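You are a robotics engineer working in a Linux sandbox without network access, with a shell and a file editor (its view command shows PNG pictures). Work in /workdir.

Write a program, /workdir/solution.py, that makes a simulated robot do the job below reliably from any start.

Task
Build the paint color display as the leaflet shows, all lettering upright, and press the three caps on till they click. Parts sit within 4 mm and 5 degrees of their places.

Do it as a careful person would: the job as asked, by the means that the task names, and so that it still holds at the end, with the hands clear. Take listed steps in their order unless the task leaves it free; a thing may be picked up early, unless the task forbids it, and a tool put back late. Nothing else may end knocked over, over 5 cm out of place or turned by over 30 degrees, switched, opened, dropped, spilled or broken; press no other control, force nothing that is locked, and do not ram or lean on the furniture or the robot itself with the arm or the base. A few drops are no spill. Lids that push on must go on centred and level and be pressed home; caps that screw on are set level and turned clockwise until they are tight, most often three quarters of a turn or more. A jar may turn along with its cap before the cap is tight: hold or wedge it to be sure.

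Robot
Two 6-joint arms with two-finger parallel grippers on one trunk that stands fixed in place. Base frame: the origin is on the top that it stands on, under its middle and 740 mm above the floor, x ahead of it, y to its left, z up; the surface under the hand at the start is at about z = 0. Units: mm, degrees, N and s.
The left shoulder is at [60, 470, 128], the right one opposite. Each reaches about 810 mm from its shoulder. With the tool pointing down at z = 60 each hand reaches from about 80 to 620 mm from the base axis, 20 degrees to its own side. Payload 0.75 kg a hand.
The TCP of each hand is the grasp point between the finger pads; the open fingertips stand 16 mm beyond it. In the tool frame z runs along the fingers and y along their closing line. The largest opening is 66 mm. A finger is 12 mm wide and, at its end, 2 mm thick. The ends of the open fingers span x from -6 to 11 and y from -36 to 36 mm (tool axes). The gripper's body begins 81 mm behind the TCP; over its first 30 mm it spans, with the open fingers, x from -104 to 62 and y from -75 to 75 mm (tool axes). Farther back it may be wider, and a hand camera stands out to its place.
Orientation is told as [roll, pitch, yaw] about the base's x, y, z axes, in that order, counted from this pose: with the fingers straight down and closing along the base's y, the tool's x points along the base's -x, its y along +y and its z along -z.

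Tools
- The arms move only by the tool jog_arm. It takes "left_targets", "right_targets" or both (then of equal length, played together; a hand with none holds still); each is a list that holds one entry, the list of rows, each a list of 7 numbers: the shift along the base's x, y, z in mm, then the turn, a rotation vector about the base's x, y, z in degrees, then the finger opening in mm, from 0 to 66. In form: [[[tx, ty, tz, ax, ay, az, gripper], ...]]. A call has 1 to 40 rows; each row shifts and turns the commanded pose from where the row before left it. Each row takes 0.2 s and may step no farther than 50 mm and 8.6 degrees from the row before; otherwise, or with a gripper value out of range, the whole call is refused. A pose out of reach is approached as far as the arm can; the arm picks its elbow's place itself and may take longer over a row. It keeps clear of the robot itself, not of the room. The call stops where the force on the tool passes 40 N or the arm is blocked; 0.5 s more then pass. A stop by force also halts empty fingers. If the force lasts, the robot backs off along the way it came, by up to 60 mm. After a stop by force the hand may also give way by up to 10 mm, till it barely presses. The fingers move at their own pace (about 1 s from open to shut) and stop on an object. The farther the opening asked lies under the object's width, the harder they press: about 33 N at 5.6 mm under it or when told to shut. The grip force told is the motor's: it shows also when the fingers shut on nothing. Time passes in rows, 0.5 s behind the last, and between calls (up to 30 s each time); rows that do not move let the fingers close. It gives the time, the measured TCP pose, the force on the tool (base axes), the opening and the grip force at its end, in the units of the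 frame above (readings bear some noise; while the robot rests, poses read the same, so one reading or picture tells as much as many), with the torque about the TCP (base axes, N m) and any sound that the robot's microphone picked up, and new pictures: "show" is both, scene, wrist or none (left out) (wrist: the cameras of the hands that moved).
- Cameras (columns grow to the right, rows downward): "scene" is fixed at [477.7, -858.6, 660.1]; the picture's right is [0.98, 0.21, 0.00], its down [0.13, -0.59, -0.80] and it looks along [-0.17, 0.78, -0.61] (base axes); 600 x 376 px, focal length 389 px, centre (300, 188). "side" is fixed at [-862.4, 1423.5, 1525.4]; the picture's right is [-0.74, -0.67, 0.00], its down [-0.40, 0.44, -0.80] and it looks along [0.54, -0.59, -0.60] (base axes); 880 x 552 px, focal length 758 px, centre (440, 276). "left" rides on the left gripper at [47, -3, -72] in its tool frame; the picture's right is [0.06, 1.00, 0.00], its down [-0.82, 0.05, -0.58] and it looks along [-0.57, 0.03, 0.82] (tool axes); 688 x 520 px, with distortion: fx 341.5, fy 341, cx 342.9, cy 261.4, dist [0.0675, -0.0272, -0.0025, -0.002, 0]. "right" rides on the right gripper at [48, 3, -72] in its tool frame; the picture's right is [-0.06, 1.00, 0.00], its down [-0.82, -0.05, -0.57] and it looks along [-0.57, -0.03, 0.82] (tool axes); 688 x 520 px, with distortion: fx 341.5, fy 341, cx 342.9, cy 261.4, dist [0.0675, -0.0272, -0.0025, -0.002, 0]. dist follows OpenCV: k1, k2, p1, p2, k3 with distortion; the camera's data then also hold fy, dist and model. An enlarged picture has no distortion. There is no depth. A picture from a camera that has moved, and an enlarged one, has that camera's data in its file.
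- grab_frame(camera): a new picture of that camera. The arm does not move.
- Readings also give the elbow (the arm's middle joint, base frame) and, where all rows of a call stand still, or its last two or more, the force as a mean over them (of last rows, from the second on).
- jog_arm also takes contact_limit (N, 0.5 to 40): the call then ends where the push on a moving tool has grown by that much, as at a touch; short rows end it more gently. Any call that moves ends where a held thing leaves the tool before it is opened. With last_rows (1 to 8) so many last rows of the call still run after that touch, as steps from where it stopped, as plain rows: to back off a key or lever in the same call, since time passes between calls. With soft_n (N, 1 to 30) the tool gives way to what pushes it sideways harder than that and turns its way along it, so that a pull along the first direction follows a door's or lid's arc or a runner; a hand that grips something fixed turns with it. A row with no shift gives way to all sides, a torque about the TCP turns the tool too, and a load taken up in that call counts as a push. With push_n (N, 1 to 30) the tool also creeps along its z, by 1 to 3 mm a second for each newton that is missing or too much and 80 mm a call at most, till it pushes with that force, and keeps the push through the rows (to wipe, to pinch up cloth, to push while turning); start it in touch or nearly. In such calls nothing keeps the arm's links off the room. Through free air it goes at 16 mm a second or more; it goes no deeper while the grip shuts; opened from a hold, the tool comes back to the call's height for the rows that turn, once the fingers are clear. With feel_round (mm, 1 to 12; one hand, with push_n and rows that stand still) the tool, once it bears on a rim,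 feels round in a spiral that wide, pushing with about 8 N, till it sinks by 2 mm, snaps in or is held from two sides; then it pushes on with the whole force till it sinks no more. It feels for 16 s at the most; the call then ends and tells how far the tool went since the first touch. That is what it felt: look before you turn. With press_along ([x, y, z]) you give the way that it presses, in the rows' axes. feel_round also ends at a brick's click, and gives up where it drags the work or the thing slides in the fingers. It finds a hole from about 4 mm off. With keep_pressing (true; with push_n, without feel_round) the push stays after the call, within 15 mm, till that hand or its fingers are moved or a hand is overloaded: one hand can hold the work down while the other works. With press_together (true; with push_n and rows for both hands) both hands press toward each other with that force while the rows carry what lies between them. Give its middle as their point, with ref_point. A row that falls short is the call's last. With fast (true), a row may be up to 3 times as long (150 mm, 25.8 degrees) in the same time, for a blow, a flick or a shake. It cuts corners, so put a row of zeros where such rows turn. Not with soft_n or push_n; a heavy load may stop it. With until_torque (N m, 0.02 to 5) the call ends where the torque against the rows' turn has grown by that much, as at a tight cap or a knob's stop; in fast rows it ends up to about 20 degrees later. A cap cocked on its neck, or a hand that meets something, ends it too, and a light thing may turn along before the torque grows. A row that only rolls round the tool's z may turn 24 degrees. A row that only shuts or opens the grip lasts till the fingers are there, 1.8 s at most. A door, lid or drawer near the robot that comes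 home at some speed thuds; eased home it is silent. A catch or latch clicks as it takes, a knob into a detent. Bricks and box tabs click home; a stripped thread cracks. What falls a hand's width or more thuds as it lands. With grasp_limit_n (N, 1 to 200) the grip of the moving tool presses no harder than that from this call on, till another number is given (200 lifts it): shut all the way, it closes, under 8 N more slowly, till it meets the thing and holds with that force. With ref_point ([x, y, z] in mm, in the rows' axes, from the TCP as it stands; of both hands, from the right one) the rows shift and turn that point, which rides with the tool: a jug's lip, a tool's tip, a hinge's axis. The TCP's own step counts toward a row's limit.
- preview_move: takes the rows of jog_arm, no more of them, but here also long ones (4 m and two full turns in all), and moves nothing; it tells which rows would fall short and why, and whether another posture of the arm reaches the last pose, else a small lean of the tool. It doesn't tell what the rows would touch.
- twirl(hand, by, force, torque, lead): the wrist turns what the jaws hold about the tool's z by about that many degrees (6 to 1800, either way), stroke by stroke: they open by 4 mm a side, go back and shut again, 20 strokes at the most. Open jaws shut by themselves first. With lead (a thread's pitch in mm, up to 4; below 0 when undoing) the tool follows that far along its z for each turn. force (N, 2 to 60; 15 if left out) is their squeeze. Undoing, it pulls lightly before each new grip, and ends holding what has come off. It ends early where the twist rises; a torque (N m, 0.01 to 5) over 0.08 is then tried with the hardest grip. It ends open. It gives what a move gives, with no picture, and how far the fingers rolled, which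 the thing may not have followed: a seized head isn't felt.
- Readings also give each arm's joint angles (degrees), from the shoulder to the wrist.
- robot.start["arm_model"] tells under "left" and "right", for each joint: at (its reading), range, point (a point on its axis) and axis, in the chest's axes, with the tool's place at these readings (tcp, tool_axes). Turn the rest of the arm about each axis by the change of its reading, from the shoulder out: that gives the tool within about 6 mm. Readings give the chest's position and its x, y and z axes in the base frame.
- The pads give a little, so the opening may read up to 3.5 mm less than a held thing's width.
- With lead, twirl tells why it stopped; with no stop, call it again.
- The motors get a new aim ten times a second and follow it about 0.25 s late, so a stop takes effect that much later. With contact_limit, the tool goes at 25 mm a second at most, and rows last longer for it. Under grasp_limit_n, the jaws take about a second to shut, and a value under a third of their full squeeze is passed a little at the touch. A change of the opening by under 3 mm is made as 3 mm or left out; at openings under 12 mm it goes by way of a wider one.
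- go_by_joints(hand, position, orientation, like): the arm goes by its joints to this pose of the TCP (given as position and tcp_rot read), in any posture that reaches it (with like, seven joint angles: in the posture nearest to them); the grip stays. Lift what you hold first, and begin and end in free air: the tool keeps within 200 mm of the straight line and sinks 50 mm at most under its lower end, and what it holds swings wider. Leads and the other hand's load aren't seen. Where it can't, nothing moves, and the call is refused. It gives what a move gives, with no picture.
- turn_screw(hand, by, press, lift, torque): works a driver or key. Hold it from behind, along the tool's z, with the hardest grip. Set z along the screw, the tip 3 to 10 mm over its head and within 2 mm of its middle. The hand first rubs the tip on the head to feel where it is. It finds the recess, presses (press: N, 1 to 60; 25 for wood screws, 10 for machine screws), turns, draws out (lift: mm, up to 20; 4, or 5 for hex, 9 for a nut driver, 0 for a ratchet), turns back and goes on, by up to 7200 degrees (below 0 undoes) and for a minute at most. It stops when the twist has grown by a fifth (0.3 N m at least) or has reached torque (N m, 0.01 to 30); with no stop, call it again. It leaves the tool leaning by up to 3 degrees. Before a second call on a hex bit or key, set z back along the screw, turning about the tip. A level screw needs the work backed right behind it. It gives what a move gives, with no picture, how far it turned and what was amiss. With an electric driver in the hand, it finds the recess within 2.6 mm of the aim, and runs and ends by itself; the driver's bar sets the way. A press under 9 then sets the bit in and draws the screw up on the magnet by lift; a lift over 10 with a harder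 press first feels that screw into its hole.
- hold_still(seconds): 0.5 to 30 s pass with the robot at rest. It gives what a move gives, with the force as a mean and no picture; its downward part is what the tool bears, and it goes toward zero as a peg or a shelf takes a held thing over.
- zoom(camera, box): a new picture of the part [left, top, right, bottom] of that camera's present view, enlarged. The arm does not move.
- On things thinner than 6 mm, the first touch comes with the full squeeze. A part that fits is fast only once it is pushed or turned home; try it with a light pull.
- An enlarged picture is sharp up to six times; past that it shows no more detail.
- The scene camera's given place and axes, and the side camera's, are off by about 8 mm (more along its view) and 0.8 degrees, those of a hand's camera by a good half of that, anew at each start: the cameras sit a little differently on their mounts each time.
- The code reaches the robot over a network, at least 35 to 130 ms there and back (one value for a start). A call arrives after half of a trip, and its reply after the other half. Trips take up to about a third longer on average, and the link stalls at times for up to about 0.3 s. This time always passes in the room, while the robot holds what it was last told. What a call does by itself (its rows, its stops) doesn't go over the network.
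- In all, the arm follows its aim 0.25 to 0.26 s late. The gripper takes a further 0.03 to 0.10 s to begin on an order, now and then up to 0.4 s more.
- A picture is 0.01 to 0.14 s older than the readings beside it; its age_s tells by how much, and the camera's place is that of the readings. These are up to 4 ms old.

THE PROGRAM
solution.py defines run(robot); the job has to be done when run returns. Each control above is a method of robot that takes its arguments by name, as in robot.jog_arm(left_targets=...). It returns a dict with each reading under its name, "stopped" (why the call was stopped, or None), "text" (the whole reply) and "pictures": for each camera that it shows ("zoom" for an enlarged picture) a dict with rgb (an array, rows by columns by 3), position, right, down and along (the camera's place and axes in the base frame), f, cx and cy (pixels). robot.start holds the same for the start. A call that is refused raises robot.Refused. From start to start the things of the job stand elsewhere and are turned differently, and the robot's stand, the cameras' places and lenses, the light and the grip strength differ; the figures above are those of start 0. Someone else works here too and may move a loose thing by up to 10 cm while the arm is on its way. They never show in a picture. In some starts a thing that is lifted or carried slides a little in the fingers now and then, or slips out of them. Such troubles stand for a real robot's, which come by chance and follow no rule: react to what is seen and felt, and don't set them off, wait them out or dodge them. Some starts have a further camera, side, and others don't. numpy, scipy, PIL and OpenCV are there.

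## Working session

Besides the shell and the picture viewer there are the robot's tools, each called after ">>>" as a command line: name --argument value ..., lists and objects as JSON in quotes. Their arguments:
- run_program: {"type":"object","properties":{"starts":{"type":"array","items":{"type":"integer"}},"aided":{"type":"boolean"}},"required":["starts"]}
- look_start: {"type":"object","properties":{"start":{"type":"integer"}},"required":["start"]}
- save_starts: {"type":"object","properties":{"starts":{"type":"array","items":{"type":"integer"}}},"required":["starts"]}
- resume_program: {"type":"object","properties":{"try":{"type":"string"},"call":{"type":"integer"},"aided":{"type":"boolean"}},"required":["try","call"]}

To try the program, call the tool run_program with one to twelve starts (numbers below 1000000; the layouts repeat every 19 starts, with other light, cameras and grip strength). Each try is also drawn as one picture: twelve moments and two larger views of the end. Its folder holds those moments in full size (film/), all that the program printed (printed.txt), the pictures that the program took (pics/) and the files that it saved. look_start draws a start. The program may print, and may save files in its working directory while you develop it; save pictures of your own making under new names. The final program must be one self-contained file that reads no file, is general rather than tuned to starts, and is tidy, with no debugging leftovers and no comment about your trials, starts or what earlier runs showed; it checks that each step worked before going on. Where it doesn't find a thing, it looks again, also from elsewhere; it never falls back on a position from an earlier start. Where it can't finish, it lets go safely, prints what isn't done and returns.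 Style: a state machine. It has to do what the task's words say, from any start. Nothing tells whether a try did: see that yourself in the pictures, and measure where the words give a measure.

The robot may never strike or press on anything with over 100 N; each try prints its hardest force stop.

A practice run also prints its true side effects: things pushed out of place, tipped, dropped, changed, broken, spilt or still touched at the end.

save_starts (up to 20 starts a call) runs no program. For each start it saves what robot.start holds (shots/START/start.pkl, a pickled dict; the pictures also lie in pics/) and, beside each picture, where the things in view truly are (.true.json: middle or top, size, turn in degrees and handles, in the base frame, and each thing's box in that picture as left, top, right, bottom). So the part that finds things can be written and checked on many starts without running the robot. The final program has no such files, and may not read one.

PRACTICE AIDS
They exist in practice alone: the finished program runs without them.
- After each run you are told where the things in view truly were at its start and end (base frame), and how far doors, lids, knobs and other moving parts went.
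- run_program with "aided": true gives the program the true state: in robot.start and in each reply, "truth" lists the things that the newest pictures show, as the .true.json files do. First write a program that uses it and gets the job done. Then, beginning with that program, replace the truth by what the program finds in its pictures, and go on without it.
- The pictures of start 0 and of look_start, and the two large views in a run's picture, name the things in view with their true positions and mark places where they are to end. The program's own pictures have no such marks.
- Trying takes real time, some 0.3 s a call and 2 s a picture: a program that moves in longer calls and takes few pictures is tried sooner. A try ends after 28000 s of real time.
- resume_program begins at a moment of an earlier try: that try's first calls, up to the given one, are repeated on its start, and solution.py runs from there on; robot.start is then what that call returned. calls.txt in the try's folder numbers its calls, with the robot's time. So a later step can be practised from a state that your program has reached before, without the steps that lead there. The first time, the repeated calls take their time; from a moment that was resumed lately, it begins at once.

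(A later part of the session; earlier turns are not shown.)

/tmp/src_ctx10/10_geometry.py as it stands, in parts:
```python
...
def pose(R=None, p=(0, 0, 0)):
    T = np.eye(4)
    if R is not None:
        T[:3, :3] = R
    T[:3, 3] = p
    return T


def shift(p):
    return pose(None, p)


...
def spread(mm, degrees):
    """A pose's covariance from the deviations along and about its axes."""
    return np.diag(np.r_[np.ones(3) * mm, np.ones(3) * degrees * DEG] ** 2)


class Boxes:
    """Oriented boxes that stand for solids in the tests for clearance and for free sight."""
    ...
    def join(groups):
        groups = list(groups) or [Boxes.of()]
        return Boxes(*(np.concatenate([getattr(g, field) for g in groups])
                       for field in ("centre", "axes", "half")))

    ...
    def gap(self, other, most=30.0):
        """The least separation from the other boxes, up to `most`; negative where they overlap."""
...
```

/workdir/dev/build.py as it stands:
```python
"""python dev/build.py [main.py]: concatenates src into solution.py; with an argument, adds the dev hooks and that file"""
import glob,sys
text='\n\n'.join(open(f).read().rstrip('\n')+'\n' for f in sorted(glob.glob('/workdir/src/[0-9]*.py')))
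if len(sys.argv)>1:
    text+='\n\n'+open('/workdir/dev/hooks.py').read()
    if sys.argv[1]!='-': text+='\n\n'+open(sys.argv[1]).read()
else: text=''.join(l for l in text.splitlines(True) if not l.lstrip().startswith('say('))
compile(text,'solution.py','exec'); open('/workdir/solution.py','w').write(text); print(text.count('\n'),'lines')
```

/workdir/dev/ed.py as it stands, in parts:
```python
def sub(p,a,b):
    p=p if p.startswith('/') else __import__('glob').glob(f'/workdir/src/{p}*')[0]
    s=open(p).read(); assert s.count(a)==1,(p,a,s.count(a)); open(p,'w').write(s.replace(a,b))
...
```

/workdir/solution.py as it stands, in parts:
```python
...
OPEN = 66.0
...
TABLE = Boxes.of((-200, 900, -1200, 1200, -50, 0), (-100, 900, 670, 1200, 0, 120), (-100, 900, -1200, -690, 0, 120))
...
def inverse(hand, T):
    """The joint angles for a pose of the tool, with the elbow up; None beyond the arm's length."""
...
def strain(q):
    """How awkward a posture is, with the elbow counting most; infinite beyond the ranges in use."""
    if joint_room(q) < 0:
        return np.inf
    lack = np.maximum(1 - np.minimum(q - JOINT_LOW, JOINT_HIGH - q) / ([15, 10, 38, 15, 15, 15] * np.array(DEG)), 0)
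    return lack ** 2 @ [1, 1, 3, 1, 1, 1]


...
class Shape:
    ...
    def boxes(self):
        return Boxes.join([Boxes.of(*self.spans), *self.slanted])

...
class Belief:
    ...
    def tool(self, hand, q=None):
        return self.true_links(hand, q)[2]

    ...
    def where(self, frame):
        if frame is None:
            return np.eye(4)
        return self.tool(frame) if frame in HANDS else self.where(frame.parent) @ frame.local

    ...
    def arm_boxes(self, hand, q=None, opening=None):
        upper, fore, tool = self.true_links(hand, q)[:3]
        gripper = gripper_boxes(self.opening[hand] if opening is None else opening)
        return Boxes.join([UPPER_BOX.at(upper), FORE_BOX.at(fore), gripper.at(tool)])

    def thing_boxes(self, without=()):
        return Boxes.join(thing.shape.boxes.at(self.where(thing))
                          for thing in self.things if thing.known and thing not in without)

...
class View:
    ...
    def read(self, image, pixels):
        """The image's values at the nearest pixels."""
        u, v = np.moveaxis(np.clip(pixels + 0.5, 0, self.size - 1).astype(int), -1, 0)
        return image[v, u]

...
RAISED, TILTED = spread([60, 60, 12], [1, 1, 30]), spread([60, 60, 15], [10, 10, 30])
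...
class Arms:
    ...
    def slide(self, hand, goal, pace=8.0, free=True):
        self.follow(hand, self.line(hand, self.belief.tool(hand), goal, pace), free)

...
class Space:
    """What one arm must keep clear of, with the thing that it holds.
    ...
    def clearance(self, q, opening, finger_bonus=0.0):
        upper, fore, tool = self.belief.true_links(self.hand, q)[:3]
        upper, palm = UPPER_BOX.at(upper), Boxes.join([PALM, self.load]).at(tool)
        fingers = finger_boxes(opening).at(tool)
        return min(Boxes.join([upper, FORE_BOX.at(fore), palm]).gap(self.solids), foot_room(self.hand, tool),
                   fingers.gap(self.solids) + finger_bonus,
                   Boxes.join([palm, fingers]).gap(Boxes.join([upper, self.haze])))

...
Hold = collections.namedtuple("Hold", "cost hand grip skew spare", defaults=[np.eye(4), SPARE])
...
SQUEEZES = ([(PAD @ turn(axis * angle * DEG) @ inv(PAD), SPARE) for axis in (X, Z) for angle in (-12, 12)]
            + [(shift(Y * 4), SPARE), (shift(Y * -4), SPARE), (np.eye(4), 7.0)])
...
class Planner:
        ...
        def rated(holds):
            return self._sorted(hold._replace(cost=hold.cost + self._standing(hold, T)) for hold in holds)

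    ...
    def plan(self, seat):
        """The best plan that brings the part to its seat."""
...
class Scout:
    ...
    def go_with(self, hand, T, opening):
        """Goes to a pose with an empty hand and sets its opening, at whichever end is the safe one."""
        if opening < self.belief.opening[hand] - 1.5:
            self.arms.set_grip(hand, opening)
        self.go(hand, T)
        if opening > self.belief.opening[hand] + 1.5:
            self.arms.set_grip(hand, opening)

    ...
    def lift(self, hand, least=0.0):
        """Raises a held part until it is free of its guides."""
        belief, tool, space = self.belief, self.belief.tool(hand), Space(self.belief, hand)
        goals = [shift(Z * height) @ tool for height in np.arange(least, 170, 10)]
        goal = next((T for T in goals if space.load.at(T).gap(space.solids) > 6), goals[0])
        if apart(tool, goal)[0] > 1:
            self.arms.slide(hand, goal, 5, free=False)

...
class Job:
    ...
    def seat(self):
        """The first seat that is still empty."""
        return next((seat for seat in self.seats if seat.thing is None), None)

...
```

```bash
cd /workdir; cat src/57_eyes.py src/40_belief.py
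```

```text
# ---------------------------------------------------------------------------- keeping track of the things

class Eyes:
    """Takes pictures and feeds what they show to the belief."""

    def __init__(self, robot, belief):
        self.robot, self.belief = robot, belief
        self.frames = {camera: View(camera, robot.start["pictures"][camera]) for camera in belief.camera}
        self.tables = {camera: [] for camera in belief.camera}
        self.fronts = {thing: 0.0 for thing in belief.things if thing.kind in ("plinth", "holder")}
        self.unread = set()    # parts whose lettering has not been made out yet
        self.trust = collections.defaultdict(float)    # a thing's best fit, less its later absences
        for view in self.frames.values():
            self._note_table(view)

    def _note_table(self, view):
        tint = table_tint(self.belief, view)
        if tint is not None:
            self.tables[view.camera].append(tint)

    def _scan(self, view):
        tints = self.tables[view.camera] or sum(self.tables.values(), [])
        return Scan(self.belief, view, np.median(tints, 0))

    def wide(self, camera, calibrating=False):
        view = View(camera, self.robot.grab_frame(camera=camera)["pictures"][camera])
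        if calibrating:
            self._note_table(view)
        scan = self._scan(view)
        if camera in HANDS and self.belief.opening[camera] > OPEN - 0.5:
            self.track(scan, self.belief.fingers[camera])
        return scan

    def close(self, camera, points, margin):
        """An enlarged view of some points with `margin` mm round them; None if they are out of view."""
        frame = self.frames[camera]
        points = apply(inv(self.belief.where(self.belief.camera[camera])), points)
        pixels = frame.pixels(points)
        if points[:, 2].min() < 30 or not frame.read(frame.valid, pixels).any():
            return None
        pixels = np.clip(pixels, 0, frame.size)
        extent = np.ptp(pixels, axis=0) + 2 * margin * frame.f / points[:, 2].min()
        size = frame.size * np.clip((extent / frame.size).max(), 1 / 6, 1)
        corner = np.clip((pixels.min(0) + pixels.max(0) - size) / 2, 0, frame.size - size)
        box = [int(value) for value in (*corner, *(corner + size))]
        return self._scan(View(camera, self.robot.zoom(camera=camera, box=box)["pictures"]["zoom"]))

    @staticmethod
    def _started(scan, thing, seen, slack=0.0):
        """A fit that starts from a pose which the colours suggest, and has to agree with them."""
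        fit = Fit(scan, thing, slack)
        fit.run(inv(scan.eye) @ seen)
        fit.filled, fit.shown = scan.fill(thing, scan.eye @ fit.pose)
        barred = Boxes.join([ARM_FEET.grown(30 * Z), MAST, *[TABLE] * scan.belief.surveyed])
        sunk = thing.kind in SOLITARY and thing.shape.boxes.at(scan.eye @ fit.pose).gap(barred) < -6
        if fit.filled < 0.72 or fit.shown < 0.5 or fit.surprise > 5 or sunk:
            fit.support = 0.0
        return fit

    def _from_colours(self, scan, thing, slack=0.0):
        return [self._started(scan, thing, self._nearest_twin(thing, seen), slack)
                for _, seen, _, _ in scan.candidates(thing)]

    def _nearest_twin(self, thing, T):
        """Of the poses in which a thing looks as in T, the one nearest to its believed pose."""
        believed = self.belief.where(thing)
        if thing.kind == "cap":
            return pose(believed[:3, :3], T[:3, 3])
        return min((T @ turn(axis * np.pi) for axis in (0 * X, X, Y, Z)), key=lambda twin: apart(twin, believed)[1])

    def track(self, scan, thing, slack=None):
        """Refines the pose of a known thing; says whether it was seen, or None if out of sight.

        With slack, a poor fit gives way to a clearly better one that far off.
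        """
        fit = Fit(scan, thing)
        vagueness = fit.vagueness()
        if vagueness is None:
            return None
        fit.run()
        if vagueness > 8 and thing.kind != "fingers" and thing.parent is None and not (
                fit.support > 0.75 and scan.fill(thing, scan.eye @ fit.pose)[0] > 0.2):
            fit = max(self._from_colours(scan, thing) + [self._started(scan, thing, scan.eye @ fit.pose)],
                      key=lambda fit: fit.merit)
        if fit.surprise > 5:
            fit.support = 0.0
        if slack is not None and fit.support < 0.75:
            loose = Fit(scan, thing, slack)
            loose.run()
            rivals = [self._started(scan, thing, scan.eye @ loose.pose, slack)]
            rivals += self._from_colours(scan, thing, slack) if thing.parent is None else []
            rival = max(rivals, key=lambda fit: fit.merit)
            if rival.support > max(fit.support + 0.13, 0.58) and (
                    rival.filled > scan.fill(thing, scan.eye @ fit.pose)[0] - 0.02):
                fit = rival
        if fit.support < (0.72 if thing.kind == "fingers" else 0.48):
            return False
        fit.accept()
        self.trust[thing] = max(self.trust[thing], fit.support)
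        return True

    def review(self, scan, thing):
        """Tracks a thing that may have been shoved on the table or have slid in the fingers."""
        if thing.parent in HANDS:
            return self.track(scan, thing, in_own_axes(spread([6, 0.3, 6], [0.5, 10, 0.5]), thing.local))
        if thing.parent is None:
            leeway = TILTED if thing.tumbled else RESTING.get(thing.kind, LEVEL)
            shoved = spread([45, 45, 0.3], [0.1, 0.1, 25]) + leeway * np.diag([0, 0, 1, 1, 1, 0])
            return self.track(scan, thing, in_own_axes(shoved, thing.local))
        return self.track(scan, thing)

    def find_among(self, scan, thing, places):
        """Finds a part near one of some poses in its parent's frame; the first is the likeliest."""
        belief, best = self.belief, (0.45, None, thing.local)
        for place in places:
            filled, shown = scan.fill(thing, belief.where(thing.parent) @ place)
            if filled > 0.7 and shown > 0.3:
                thing.local = place
                fit = Fit(scan, thing, spread([0.3, 0.3, 2.0], [0.5, 1.5, 0.5]))
                worth = fit.run() + (-0.05 if place is not places[0] else 0.14 if filled > 0.85 else 0.06)
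                say('among', round(place[2, 3] - places[0][2, 3]), np.round([filled, shown, fit.support], 2))
                if worth > best[0] and fit.surprise < 5 and fit.posterior[2, 2] < 0.8:
                    best = (worth, fit, place)
        _, fit, thing.local = best
        if fit:
            fit.accept()
        return bool(fit)

    def settle(self, thing):
        """Takes in that a small part with nothing else under it rests flat on the table."""
        T = thing.local
        axis = abs(T[2, :3]).argmax()
        rested = pose(rot(np.cross(T[:3, axis] * np.sign(T[2, axis]), Z)) @ T[:3, :3],
                      [*T[:2, 3], thing.shape.size[axis] / 2])
        far, turned = apart(T, rested)
        if far < 15 and turned < 9 * DEG and thing.shape.boxes.at(rested).gap(self.belief.thing_boxes([thing])) > 1:
            self.belief.constrain(thing, None, rested, in_own_axes(LEVEL, rested))

    def _slot(self, thing):
        """Takes in that a slat which stands in the tray stands in one of its slots."""
        tray = next(other for other in self.belief.things if other.kind == "tray")
        T = inv(tray.local) @ thing.local
        slots = [shift([x, y, TRAY_FLOOR + 8]) @ turn(axis * np.pi) for x, y in TRAY_SLOTS for axis in (0 * X, X, Y, Z)]
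        slot = min(slots, key=lambda slot: np.dot(apart(slot, T), [1, 100]))
        far, turned = apart(slot, T)
        if tray.known and 2.5 < far < 30 and turned < 10 * DEG:
            self.belief.loosen(thing, spread(30, 10))
            self.belief.constrain(thing, tray, slot, spread([1.2, 0.7, 0.5], [1.0, 0.3, 0.6]))

    def _shaken(self, scan, fit):
        """The best of some more fits that start round a given one."""
        for jolt in np.random.default_rng(0).multivariate_normal(np.zeros(6), spread(3, 8), 6):
            fit = max(fit, self._started(scan, fit.thing, scan.eye @ fit.pose @ twist(jolt)), key=lambda fit: fit.merit)
        return fit

    def _oddness(self, thing, T):
        """How unlikely it is that a tumbled part lies so: askew, in the air, or sunk into table or plinth."""
        boxes, parts = thing.shape.boxes.at(T), [other for other in self.belief.things if other.kind != "plinth"]
        to_firm, to_any = (boxes.gap(Boxes.join([TABLE, self.belief.thing_boxes(without)])) for without in (parts, [thing]))
        return 0.1 * (max(to_any, -to_firm) / 8) ** 2 + 0.5 * (1 - abs(thing.local[2, :3] @ T[2, :3]))

    def _best_find(self, scan, thing, near=None):
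        """The best fit of a thing anywhere in a view or near a point, and its pose at rest with its doubt."""
        belief, best, small = self.belief, (0.0, None, None), thing.kind in SOLITARY
        leaflet = belief.thing_boxes([other for other in belief.things if other.kind != "leaflet"])
        for overlap, seen, rested, leeway in scan.candidates(thing):
            if near is not None and np.linalg.norm(rested[:2, 3] - near[0]) > near[1]:
                continue
            headings = 2 if thing.kind in ("plinth", "holder", "post") else 1
            for angle in np.arange(0, 360, 30 if thing.kind == "cap" and rested[2, 2] < 0.5 else 360 / headings) * DEG:
                rest = veered(rested, angle), in_own_axes(leeway, veered(rested, angle))
                belief.put(thing, None, *rest)
                fit = self._started(scan, thing, veered(seen, angle))
                if thing.tumbled and thing.kind != "cap":
                    fit = self._shaken(scan, fit)
                T = scan.eye @ fit.pose
                if small and thing.shape.boxes.at(T).gap(leaflet) < -8 * thing.tumbled:
                    continue
                if fit.support > (0.42 if small else 0.6) and fit.shown > (0.75 if small else 0.6):
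                    worth = fit.support + overlap - (self._oddness(thing, T) if thing.tumbled else 0)
                    best = max(best, (worth, fit, rest), key=lambda entry: entry[0])
        thing.known = False
        return best[1:]

    def discover(self, scan, thing):
        """Searches a wide view for a thing that is unknown or in doubt.

        A small one has to stand an enlarged look as well, and lettering outweighs any fit without.
        """
        belief, lettering = self.belief, None
        before = thing.local, thing.known, belief.P.copy()
        fit, rest = self._best_find(scan, thing)
        if fit and thing.kind in SOLITARY:
            scan = self.close(scan.view.camera, apply(scan.eye @ fit.pose, thing.shape.skin[0]), 25)
            fit, rest = self._best_find(scan, thing, (rest[0][:2, 3], 40)) if scan else (None, None)
        if fit and thing.kind in LETTERED:
            lettering = scan.lettering(thing, scan.eye @ fit.pose)
        if not fit or lettering == 0 or before[1] and not lettering and fit.support < self.trust[thing] + 0.08:
            thing.local, thing.known, belief.P = before
            return False
        belief.put(thing, None, *rest)
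        fit.accept()
        self.trust[thing] = fit.support
        if thing.kind in LETTERED:
            self.unread.add(thing)
            self.read_upright(scan, thing)
        for content in belief.things:
            content.known |= content.parent is thing
        return True

    def missing(self):
        """The things that are unknown, or have tumbled and are not made sure of yet."""
        return [thing for thing in self.belief.things if not thing.known or thing.tumbled and thing in self.unread]

    def _check_front(self, scan, fixture):
        """Turns a fixture round if its slots and contents fit better that way, over all views."""
        parts, hits = [thing for thing in self.belief.things if fixture in (thing, thing.parent)], []
        for _ in range(2):
            fits = [Fit(scan, part) for part in parts]
            hits.append(sum((fit.run() - 0.35) * fit.count for fit in fits))
            self.belief.turn_round(fixture, HALF_TURN)
        self.fronts[fixture] += hits[0] - hits[1]
        if self.fronts[fixture] < 0:
            self.fronts[fixture] *= -1
            self.belief.turn_round(fixture, HALF_TURN)

    def read_upright(self, scan, thing):
        """Puts right which edge of a lettered part is the upper one, if the lettering shows."""
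        verdict = scan.lettering(thing, self.belief.where(thing))
        if verdict:
            self.unread.discard(thing)
        if verdict == -1:
            self.belief.turn_round(thing, turn(Y * np.pi))

    def study(self, camera, calibrating=False):
        """Tracks the known things in a wide view and searches it for the others.

        Gives the scan and the things that should have shown in it but did not.
        """
        scan, things = self.wide(camera, calibrating), self.belief.things
        for fixture, evidence in self.fronts.items():
            if fixture.known and evidence < 150:
                self._check_front(scan, fixture)
        waiting = [thing for thing in things if thing.known and thing.parent not in HANDS]
        waiting = [thing for thing in waiting if thing.kind == "rail" or self.track(scan, thing) is False]
        unseen = [thing for thing in waiting if self.review(scan, thing) is False]
        for thing in unseen:
            self.trust[thing] -= 0.05
        for thing in things:
            doubted = thing in unseen and (thing.tumbled or thing.kind in SOLITARY and self.trust[thing] < 0.55)
            wanted = doubted or not thing.known or thing in self.unread
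            if thing.parent is None and wanted and self.discover(scan, thing) and thing in unseen:
                unseen.remove(thing)
            if thing.kind == "slat" and thing.known and thing.parent is None and not thing.tumbled:
                self._slot(thing)
        return scan, unseen
# ---------------------------------------------------------------------------- belief

class Frame:
    """A pose relative to a parent frame, with its six places in the filter's state."""

    def __init__(self, name, parent, local, index, kind=None):
        self.name, self.parent, self.local, self.index, self.kind = name, parent, local, index, kind
        self.shape = SHAPES.get(kind)
        self.known, self.tumbled = False, False    # a tumbled part may lie any way, and on anything
        self.width = 0.0    # the fingers' opening while they hold it


class Belief:
    """A Kalman filter over the errors of arms and cameras and the poses of the things.

    A parent is None (the table), a hand's name (its tool) or another frame.  Each joint is off
    by a fixed offset, a sag under its load, and a drift that fades as the arm moves on.
    """

    OFFSET = np.array([1.2, 1.2, 1.2, 3.5, 3.0, 3.0]) * DEG
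    SAG = np.array([0.0, 0.3, 0.3, 0.4, 0.4, 0.0]) * DEG
    DRIFT = np.array([0.08, 0.08, 0.1, 0.2, 0.2, 0.2]) * DEG

    def __init__(self, start):
        self.P, self.surveyed = np.zeros((0, 0)), False
        self.things, self.base, self.camera, self.mount, self.fingers = [], {}, {}, {}, {}
        self.error, self.error_index, self.joints, self.opening = {}, {}, {}, {}
        for hand in HANDS:
            tool = read_tool(start, hand)
            self.joints[hand], self.opening[hand] = read_joints(start, hand), start[hand + "_gripper_width"]
            self.error[hand] = np.zeros((3, 6))
            self.error_index[hand] = self._extend(np.diag(np.r_[self.OFFSET, self.SAG, self.DRIFT] ** 2))
            self.base[hand] = self._frame(hand, None, shift(SHOULDER[hand]), spread(1.5, 0.15))
            self.mount[hand] = inv(tool) @ read_camera(start["pictures"][hand])
            self.camera[hand] = self._frame(hand, hand, self.mount[hand], spread([3.5, 3.5, 7], 0.4))
            self.fingers[hand] = self._frame(hand, hand, np.eye(4), spread(0.3, 0.15), "fingers")
        for name, picture in start["pictures"].items():
            if name in ("scene", "side"):
                self.camera[name] = self._frame(name, None, read_camera(picture), spread([8, 8, 16], 0.8))

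    def _extend(self, covariance):
        index = slice(len(self.P), len(self.P) + len(covariance))
        self.P = np.pad(self.P, (0, len(covariance)))
        self.P[index, index] = covariance
        return index

    def _frame(self, name, parent, local, covariance, kind=None):
        return Frame(name, parent, local, self._extend(covariance), kind)

    def add(self, name, kind):
        self.things.append(self._frame(name, None, np.eye(4), spread(1.0, 1.0), kind))
        return self.things[-1]

    def take_joints(self, hand, q):
        """Takes new joint readings; the drift of each joint fades with the way gone."""
        way = abs(q - self.joints[hand])
        keep = np.exp(-(way + 0.3 * way.max()) / 0.6 - 0.002)
        index = np.arange(len(self.P))[self.error_index[hand]][12:]
        self.error[hand][2] *= keep
        self.P[index] *= keep[:, None]
        self.P[:, index] *= keep
        self.P[index, index] += (1 - keep ** 2) * self.DRIFT ** 2
        self.joints[hand] = q

    @staticmethod
    def _loads(hand, q):
        _, _, tool, axes, points = links(hand, q)
        levers = np.cross(apply(tool, Z * -100) - points, -Z)
        return (levers * axes).sum(1) / [1, 400, 300, 100, 100, 1]

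    def joint_error(self, hand, q):
        offset, sag, drift = self.error[hand]
        return offset + sag * self._loads(hand, q) + drift

    def true_links(self, hand, q=None):
        """As links(), with the errors known so far."""
        q = self.joints[hand] if q is None else q
        B = self.base[hand].local @ shift(-SHOULDER[hand])
        upper, fore, tool, axes, points = links(hand, q + self.joint_error(hand, q))
        return B @ upper, B @ fore, B @ tool, axes @ B[:3, :3].T, apply(B, points)

    def tool(self, hand, q=None):
        return self.true_links(hand, q)[2]

    def joints_for(self, hand, T):
        """The joint readings at which the tool truly has the pose T, or None."""
        q = inverse(hand, shift(SHOULDER[hand]) @ inv(self.base[hand].local) @ T)
        return None if q is None else q - self.joint_error(hand, q - self.error[hand][0])

    def where(self, frame):
        if frame is None:
            return np.eye(4)
        return self.tool(frame) if frame in HANDS else self.where(frame.parent) @ frame.local

    def _jacobian(self, frame):
        """How the state moves a frame, as a twist in the table's axes."""
        if frame is None:
            return np.zeros((6, len(self.P)))
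        if frame in HANDS:
            axes, points = self.true_links(frame)[3:]
            columns = np.c_[np.cross(points, axes), axes].T
            J = self._jacobian(self.base[frame])
            J[:, self.error_index[frame]] = np.c_[columns, columns * self._loads(frame, self.joints[frame]), columns]
            return J
        J = self._jacobian(frame.parent)
        J[:, frame.index] = adjoint(self.where(frame))
        return J

    def relative(self, frame, origin):
        """A frame's pose seen from another, and how the state moves it along its own axes."""
        T = self.where(frame)
        return inv(self.where(origin)) @ T, adjoint(inv(T)) @ (self._jacobian(frame) - self._jacobian(origin))

    def doubt(self, frame, origin):
        J = self.relative(frame, origin)[1]
        return J @ self.P @ J.T

    def put(self, thing, parent, local, covariance):
        """Forgets what was known of a thing and gives it a new pose."""
        self.P[thing.index] = self.P[:, thing.index] = 0
        self.P[thing.index, thing.index] = covariance
        thing.parent, thing.local, thing.known = parent, local, True
        thing.tumbled &= parent is None

    def turn_round(self, thing, T):
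        """Turns a thing by T into another pose in which it looks much the same."""
        A = adjoint(inv(T))
        self.P[thing.index] = A @ self.P[thing.index]
        self.P[:, thing.index] = self.P[:, thing.index] @ A.T
        thing.local = thing.local @ T

    def lose(self, thing):
        """Forgets where a thing is; its last pose stays as a hint for the search."""
        thing.parent, thing.local, thing.known, thing.tumbled = None, self.where(thing), False, True

    def loosen(self, thing, covariance):
        self.P[thing.index, thing.index] += covariance

    def correct(self, frame, origin, seen, information):
        """Takes in a fit: `seen` is the best relative pose given the prior and a picture."""
        for _ in range(3):
            T, J = self.relative(frame, origin)
            PJ = self.P @ J.T
            self._step(PJ @ np.linalg.solve(J @ PJ, untwist(inv(T) @ seen)))
        self.P -= PJ @ np.linalg.solve(information @ J @ PJ + np.eye(6), information) @ PJ.T
        self.P = (self.P + self.P.T) / 2

    def constrain(self, frame, origin, T, covariance):
        """Takes in that a relative pose is T, to within a covariance."""
        expected, prior = self.relative(frame, origin)[0], self.doubt(frame, origin)
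        x = prior @ np.linalg.solve(prior + covariance, untwist(inv(expected) @ T))
        self.correct(frame, origin, expected @ twist(x), np.linalg.inv(covariance))

    def _step(self, dx):
        for hand in HANDS:
            self.error[hand] += dx[self.error_index[hand]].reshape(3, 6)
        for frame in [*self.base.values(), *self.camera.values(), *self.fingers.values(), *self.things]:
            frame.local = frame.local @ twist(dx[frame.index])

    def arm_boxes(self, hand, q=None, opening=None):
        upper, fore, tool = self.true_links(hand, q)[:3]
        gripper = gripper_boxes(self.opening[hand] if opening is None else opening)
        return Boxes.join([UPPER_BOX.at(upper), FORE_BOX.at(fore), gripper.at(tool)])

    def thing_boxes(self, without=()):
        return Boxes.join(thing.shape.boxes.at(self.where(thing))
                          for thing in self.things if thing.known and thing not in without)

    def screens(self, camera, thing):
        """All that may hide a thing from a camera."""
        if thing.kind == "fingers":
            return Boxes.of()
        arms = [finger_boxes(self.opening[hand]).at(self.tool(hand)) if hand == camera
                else self.arm_boxes(hand) for hand in HANDS]
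        return Boxes.join([self.thing_boxes([thing]), MAST, ARM_FEET, *arms])
```

```bash
cd /workdir; for n in 839 1131 1660 1668 1787 2017 2296 2473 2563; do sed -n "${n}p" solution.py; done; grep -n '\.miss\b' solution.py dev/hooks.py dev/main.py; grep -n "STATE hover\|aligned\|seen:\|did not\|in hand\|STATE recover" runs/041_start118/printed.txt | tail -14 | cut -c1-200; grep -B6 -A3 'come into line' runs/041_start117/printed.txt | cut -c1-200; grep -B5 -A3 'met something' runs/041_start115/printed.txt | cut -c1-200
```

```text
    ways = [(0, spread([60, 60, 2], [0.1, 0.1, 30])), (25, RAISED)] + [(0, TILTED), (30, TILTED)] * (thing.kind != "cap")
        to_firm, to_any = (boxes.gap(Boxes.join([TABLE, self.belief.thing_boxes(without)])) for without in (parts, [thing]))
            holds += rated(Hold(hold.cost + 1.0, hold.hand, hold.grip, *squeeze) for hold in plain for squeeze in SQUEEZES)
            cost = max(strain(inverse(hand, shift(Z * height) @ tool)) for height in (seat.entry, seat.entry + seat.fence + 15))
            arms = [self.belief.arm_boxes(hold.hand, q, hold.grip.width) for hold, q in ((firsts[i], qa), (seconds[j], qb))]
        self.go_with(hand, back, next((wide for wide in (OPEN, 50.0) if q is not None and space.clearance(q, wide) > 10), 38.0))
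        arms.slide(hand, shift(Z * ((self.release or -4) - seat.entry + self._depth)) @ belief.tool(hand), 3, free=False)
            return {"seat": self.hover, "air": self.hand_over, "table": self.set_down}[self.plan.way] if held else self.pick
            near = np.linalg.norm((self.belief.where(fitting.thing) - fitting.seat.pose(self.belief, self.plinth))[:2, 3])
solution.py:756:        self.miss = miss[best]
380:[720 1529s] in hand [-0.48 -0.01  0.77] [ 0.04 -0.16 -0.  ]
382:[738 1551s] aligned 0.92 h 9.7 sd [0.58 0.55 0.43]
384:[740 1552s] seen: depth 7.5 [ 0.08 -0.72 -7.54]
399:[776 1631s] STATE hover 15 sign sign 0.5 Rx-56p60 seat  cpu 162
402:[787 1666s] in hand [ 0.45 -0.13  2.1 ] [-0.08 -0.01  0.03]
404:[795 1677s] aligned 0.36 h 9.0 sd [0.33 0.36 0.17]
406:[797 1678s] seen: depth -0.1 [-1.1  -0.38  0.07 -1.12 -0.38  0.08]
408:[799 1680s] seen: depth 3.7 [-2.43  2.03 -3.61 -2.6   2.03 -3.86]
409:the sign did not enter
411:[799 1680s] STATE recover 15 sign cpu 167
415:[803 1682s] STATE hover 15 sign sign 0.5 Rx-54p60 seat  cpu 167
419:[814 1708s] in hand [-0.99 -0.22  1.7 ] [-0.22  0.08 -0.06]
421:[818 1713s] aligned 0.36 h 11.6 sd [0.32 0.16 0.58]
423:[820 1715s] seen: depth 4.9 [-1.22 -0.26 -4.52 -1.28 -0.26 -5.27]
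[560 1086s] STATE hover 10 pink pink 0.5 Lx-9p48 seat  cpu 124
[569 1114s]   pic566 scene f2896 plinth:0.69/0.7/0.1mm post:0.88/1.4/0.2mm post:0.71/1.2/0.1mm post:0.82/0.4/0.1mm pink:0.80/1.8/3.7mm
[572 1122s]   pic569 right f659 post:0.83/0.5/0.2mm post:0.69/1.2/0.4mm post:0.74/1.0/0.3mm pink:0.79/2.9/3.2mm
[572 1122s] in hand [-0.53  0.17  0.79] [ 0.31  0.15 -0.33]
[572 1122s]   pic572 right f539 plinth:0.68/1.4/1.4mm post:0.86/2.0/0.5mm post:0.80/0.9/0.1mm post:0.76/0.7/0.1mm pink:0.56/1.4/0.2mm
[599 1153s] aligned 1.65 h 8.6 sd [0.75 0.56 0.89]
the pink does not come into line
[599 1153s]   pic581 right f707 plinth:0.73/0.8/0.3mm post:0.85/2.2/0.3mm post:0.75/0.5/0.0mm post:0.76/0.6/0.1mm pink:0.53/1.7/0.8mm
[599 1153s] STATE recover 10 pink cpu 128
[602 1156s]   pic601 scene f1358 plinth:0.75/0.1/0.5mm post:0.83/0.3/0.3mm post:0.83/0.9/0.8mm post:0.78/0.5/0.1mm
[190 322s] CHECK [-0.16  0.29  0.67  0.22  0.41 -0.76]
[190 322s]   pic190 left f1055 plinth:0.77/0.5/0.5mm post:0.75/0.6/0.3mm post:0.72/1.1/0.8mm
[190 322s] TRUTH plinth [379.0, -48.0, 17.0] -90.0 grooved[0,14,82]y0t0 grooved[99,13,82]y0t0 grooved[-101,14,82]y0t0
[190 322s] STATE pick 3 red red 3.5 Lx20p36 seat  cpu 46
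[195 341s]   pic194 left f342 left:0.98/0.2 !tray:0.34/0.0/0.1mm !red:0.48/4.3/6.0mm !yellow:0.44/0.7/0.8mm !white:0.33/1.4/1.7mm !tray:0.34/0.0/0.1mm !red:0.48/4.3/6.0mm !yellow:0.44/0.7/0.8mm !white
the left hand met something on its way to the red
[197 347s]   pic195 left f629 red:0.60/1.6/4.9mm
[197 347s] STATE recover 3 red cpu 48
[198 350s] STATE pick 3 red red 3.4 Lx10p36skew seat  cpu 55
```

```bash
cd /workdir; sed -n 735,790p solution.py; cat dev/ed.py; grep -n 'miss' dev/*.py | head
```

```text
        reach = int(np.clip(3 * np.percentile(extent, 92) + 3, 4, 90))
        offsets, strength = self.view.steps(self.pixels, self.normals, reach, 3 if reach < 12 else 6)
        clear = np.clip((strength - 0.12) / 0.5, 0, 1) ** 0.7 * (0.8 + 0.2 * np.minimum(strength / 3, 1))
        worth = clear * (0.35 + 0.65 * self._likeness(offsets))
        x = rng.multivariate_normal(np.zeros(6), covariance, starts, method="cholesky") * 1.2
        x[0] = 0
        stiffness, pull = np.linalg.inv(self.prior), untwist(inv(self.pose) @ self.expected)
        share = np.bincount(self.edge)[self.edge]
        outer = (self.J[:, :, None] * self.J[:, None]).reshape(-1, 36)
        for width in np.geomspace(max(reach / 6, 1.2), 0.7, 7):
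            miss = offsets[None] - (x @ self.J.T)[..., None]
            match = worth / (1 + miss ** 2 / (width ** 2 + 2 * self.bias[:, None] ** 2)) ** 2
            choice = match.argmax(2)[..., None]
            match, miss = (np.take_along_axis(a, choice, 2)[..., 0] for a in (match, miss))
            weight = match / (0.3 * width ** 2 + 0.5 * share * self.bias ** 2)
            information = (weight @ outer).reshape(-1, 6, 6)
            force = (weight * miss) @ self.J + (pull - x) @ stiffness
            x += np.linalg.solve(information + stiffness, force[..., None])[..., 0]
        score = (match / np.sqrt(share)).sum(1) - 0.25 * (((x - pull) @ stiffness) * (x - pull)).sum(1)
        best = score.argmax()
        self.pose, self.information = self.pose @ twist(x[best]), information[best]
        self.miss = miss[best]
        self.match = (clear / (1 + (offsets - (self.J @ x[best])[:, None]) ** 2
                               / (0.8 + 2 * self.bias[:, None] ** 2)) ** 2).max(1)
        self.support = self.match.mean()

    def vagueness(self):
        """By how many pixels the thing's edges may be off; None if they are out of sight."""
        return np.median(np.sqrt(((self.J @ self.prior) * self.J).sum(1))) if self._sample() else None

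    def run(self, start=None):
        """Searches round the expected pose, or near a given one; returns the edges' support."""
        rng, covariance = np.random.default_rng(0), self.prior
        if start is not None:
            sight = np.r_[unit(inv(start)[:3, 3]), 0, 0, 0]
            near = spread(1.5 + 0.04 * self.thing.shape.size, 3.0) + np.outer(sight, sight) * 15 ** 2
            gain = near @ np.linalg.inv(near + self.prior)
            self.pose, covariance = start @ twist(gain @ untwist(inv(start) @ self.expected)), near - gain @ near
        for starts, narrowing in ((120, 1.0), (30, 0.1), (10, 0.01), (1, 1e-4)):
            if not self._sample():
                self.support = 0.0
                break
            self._search((covariance + covariance.T) * narrowing / 2 + spread(1e-3, 1e-3), starts, rng)
        return self.support

    @property
    def surprise(self):
        """How far the fit lies from the expected pose, in standard deviations."""
        x = untwist(inv(self.expected) @ self.pose)
        return np.sqrt(x @ np.linalg.solve(self.prior, x))

    @property
    def posterior(self):
        return np.linalg.inv(self.information + np.linalg.inv(self.prior))

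    @property
def sub(p,a,b):
    p=p if p.startswith('/') else __import__('glob').glob(f'/workdir/src/{p}*')[0]
    s=open(p).read(); assert s.count(a)==1,(p,a,s.count(a)); open(p,'w').write(s.replace(a,b))
def cut(p,a,b,new):
    p=__import__('glob').glob(f'/workdir/src/{p}*')[0]; s=open(p).read(); i=s.index(a); j=s.index(b,i) if b else len(s); open(p,'w').write(s[:i]+new+s[j:])
```

```bash
cd /workdir; python - <<'E'
exec(open('dev/ed.py').read())
sub('50',"        self.miss = miss[best]\n","")
s=open(__import__('glob').glob('src/50*')[0]).read(); print([l for l in s.splitlines() if 'miss' in l and 'self' in l])
sub('55','''    ways = [(0, spread([60, 60, 2], [0.1, 0.1, 30])), (25, RAISED)] + [(0, TILTED), (30, TILTED)] * (thing.kind != "cap")
''','''    ways = [(0, spread([60, 60, 2], [0.1, 0.1, 30])), (25, RAISED)]
    ways += [(0, TILTED), (30, TILTED)] * (thing.kind != "cap")
''')
sub('57','''        to_firm, to_any = (boxes.gap(Boxes.join([TABLE, self.belief.thing_boxes(without)])) for without in (parts, [thing]))
''','''        to_firm, to_any = (boxes.gap(Boxes.join([TABLE, self.belief.thing_boxes(without)]))
                           for without in (parts, [thing]))
''')
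sub('75','''            holds += rated(Hold(hold.cost + 1.0, hold.hand, hold.grip, *squeeze) for hold in plain for squeeze in SQUEEZES)
''','''            holds += rated(Hold(hold.cost + 1.0, hold.hand, hold.grip, *squeeze)
                           for hold in plain for squeeze in SQUEEZES)
''')
sub('75','''            cost = max(strain(inverse(hand, shift(Z * height) @ tool)) for height in (seat.entry, seat.entry + seat.fence + 15))
''','''            cost = max(strain(inverse(hand, shift(Z * height) @ tool))
                       for height in (seat.entry, seat.entry + seat.fence + 15))
''')
sub('75','''            arms = [self.belief.arm_boxes(hold.hand, q, hold.grip.width) for hold, q in ((firsts[i], qa), (seconds[j], qb))]
''','''            arms = [self.belief.arm_boxes(hold.hand, q, hold.grip.width)
                    for hold, q in ((firsts[i], qa), (seconds[j], qb))]
''')
sub('85','''        self.go_with(hand, back, next((wide for wide in (OPEN, 50.0) if q is not None and space.clearance(q, wide) > 10), 38.0))
''','''        roomy = (opening for opening in (OPEN, 50.0) if q is not None and space.clearance(q, opening) > 10)
        self.go_with(hand, back, next(roomy, 38.0))
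''')
sub('87','''        arms.slide(hand, shift(Z * ((self.release or -4) - seat.entry + self._depth)) @ belief.tool(hand), 3, free=False)
''','''        way = (self.release or -4) - seat.entry + self._depth
        arms.slide(hand, shift(Z * way) @ belief.tool(hand), 3, free=False)
''')
sub('90','''            return {"seat": self.hover, "air": self.hand_over, "table": self.set_down}[self.plan.way] if held else self.pick
''','''            ways = {"seat": self.hover, "air": self.hand_over, "table": self.set_down}
            return ways[self.plan.way] if held else self.pick
''')
sub('90','''            near = np.linalg.norm((self.belief.where(fitting.thing) - fitting.seat.pose(self.belief, self.plinth))[:2, 3])
            if not (fitting.thing.known or fitting.left) and near < 10:
''','''            off = (self.belief.where(fitting.thing) - fitting.seat.pose(self.belief, self.plinth))[:2, 3]
            if not (fitting.thing.known or fitting.left) and np.linalg.norm(off) < 10:
''')
sub('80','''        belief, tool, space = self.belief, self.belief.tool(hand), Space(self.belief, hand)
        goals''','''        tool, space = self.belief.tool(hand), Space(self.belief, hand)
        goals''')
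E
grep -n "say(" src/*.py | cut -c1-150; python dev/build.py; awk 'length>120' solution.py; python -c "
exec(open('solution.py').read()); print('ok')"; cat src/10_geometry.py | head -60; grep -n '#' solution.py | cut -c1-170
```

```text
['            miss = offsets[None] - (x @ self.J.T)[..., None]', '            match = worth / (1 + miss ** 2 / (width ** 2 + 2 * self.bias[:, None] ** 2)) ** 2', '            force = (weight * miss) @ self.J + (pull - x) @ stiffness']
src/57_eyes.py:121:                say('among', round(place[2, 3] - places[0][2, 3]), np.round([filled, shown, fit.support], 2))
src/87_fitting.py:102:        say('in hand', far, turned / DEG)
src/87_fitting.py:119:        say('aligned', round(miss, 2), 'h', round(-self._depth, 1), 'sd', np.sqrt(np.diag(self._doubt())))
src/87_fitting.py:125:            say('seen: depth', round(self._depth, 1), self._gaps.ravel())
src/87_fitting.py:137:        say('down: height', round(seat.entry - self._depth, 1), 'release', self.release)
src/90_job.py:181:        say('CHECK', fitting.offset() / [1, 1, 1, DEG, DEG, DEG])
2594 lines
ok
# ---------------------------------------------------------------------------- geometry

def rot(vector):
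    return cv2.Rodrigues(np.asarray(vector, float))[0]


def unrot(R):
    """The rotation vector of R."""
    axis = np.array([R[2, 1] - R[1, 2], R[0, 2] - R[2, 0], R[1, 0] - R[0, 1]]) / 2
    sine, cosine = np.linalg.norm(axis), (np.trace(R) - 1) / 2
    if sine > 1e-6:
        return axis * np.arctan2(sine, cosine) / sine
    return axis if cosine > 0 else cv2.Rodrigues(R)[0].ravel()


def unit(v):
    return v / (np.linalg.norm(v, axis=-1, keepdims=True) + 1e-12)


def pose(R=None, p=(0, 0, 0)):
    T = np.eye(4)
    if R is not None:
        T[:3, :3] = R
    T[:3, 3] = p
    return T


def shift(p):
    return pose(None, p)


def turn(vector):
    return pose(rot(vector))


def inv(T):
    return pose(T[:3, :3].T, -T[:3, :3].T @ T[:3, 3])


def apply(T, points):
    return np.asarray(points) @ T[:3, :3].T + T[:3, 3]


def twist(x):
    """The pose of a shift x[:3] and a rotation vector x[3:]."""
    return pose(rot(x[3:]), x[:3])


def untwist(T):
    return np.r_[T[:3, 3], unrot(T[:3, :3])]


def adjoint(T):
    """Carries a small twist from the frame T to the frame that T is given in."""
    A = np.zeros((6, 6))
    A[:3, :3] = A[3:, 3:] = T[:3, :3]
    A[:3, 3:] = np.cross(T[:3, 3], T[:3, :3].T).T
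    return A


30:# ---------------------------------------------------------------------------- geometry
167:# ---------------------------------------------------------------------------- the arms' build
168:# Joints: yaw, shoulder, elbow, forearm roll, wrist pitch, tool roll.
272:# ---------------------------------------------------------------------------- shapes of the things
375:# Origins lie in the middle of each thing, with x along its length and z up.
459:# ---------------------------------------------------------------------------- belief
467:        self.known, self.tumbled = False, False    # a tumbled part may lie any way, and on anything
468:        self.width = 0.0    # the fingers' opening while they hold it
636:# ---------------------------------------------------------------------------- fitting edges
798:# ---------------------------------------------------------------------------- finding things by colour
800:# Log ratios red/green and blue/green and log brightness, against the table's: means, deviations.
810:# The ways in which each kind can rest on the table, and how closely it then keeps to them.
974:# ---------------------------------------------------------------------------- keeping track of the things
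984:        self.unread = set()    # parts whose lettering has not been made out yet
985:        self.trust = collections.defaultdict(float)    # a thing's best fit, less its later absences
1232:# ---------------------------------------------------------------------------- moving the arms
1431:# ---------------------------------------------------------------------------- free space
1535:# ---------------------------------------------------------------------------- grips, seats and plans
1538:SPARE, BACK = 14.0, 70.0    # the opening beyond a part's width, and the length of the approach
1540:Grip = collections.namedtuple("Grip", "tool width cost")    # the tool's pose in the part's frame
1544:# Where room is short, the hand comes askew, off centre or less wide open; the grip puts that right.
1589:        self.play = 4.0 if kind == "sign" else 8.0    # how far the fingers have to open to let go
1590:        self.aside = -12.0 if kind == "sign" else 0.0    # how far off the row the part is measured
1829:# ---------------------------------------------------------------------------- getting about and looking
1988:# ---------------------------------------------------------------------------- handling the parts
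2077:        local = twist(miss * [1, 0, 1, 0, 1, 0]) @ inv(grip.tool)    # the fingers centre and square it
2170:# ---------------------------------------------------------------------------- fitting a part into its seat
2367:# ---------------------------------------------------------------------------- the state machine
2372:    PATIENCE = 20    # how many tries and setbacks one part may cost
2433:    # -- the states
2572:                fitting.leave()    # it may have fallen into its guides
```

```bash
cd /workdir; rm -rf /tmp/src_v1; cp -r src /tmp/src_v1; cp solution.py /tmp/solution_v1.py; md5sum solution.py; python -c "print([s%19 for s in (19005,38006,57007,76009,95010,114011,133012,152013,171014)])"
```

```text
edcca536bd1806c8e0124c543fedd49b  solution.py
[5, 6, 7, 9, 10, 11, 12, 13, 14]
```

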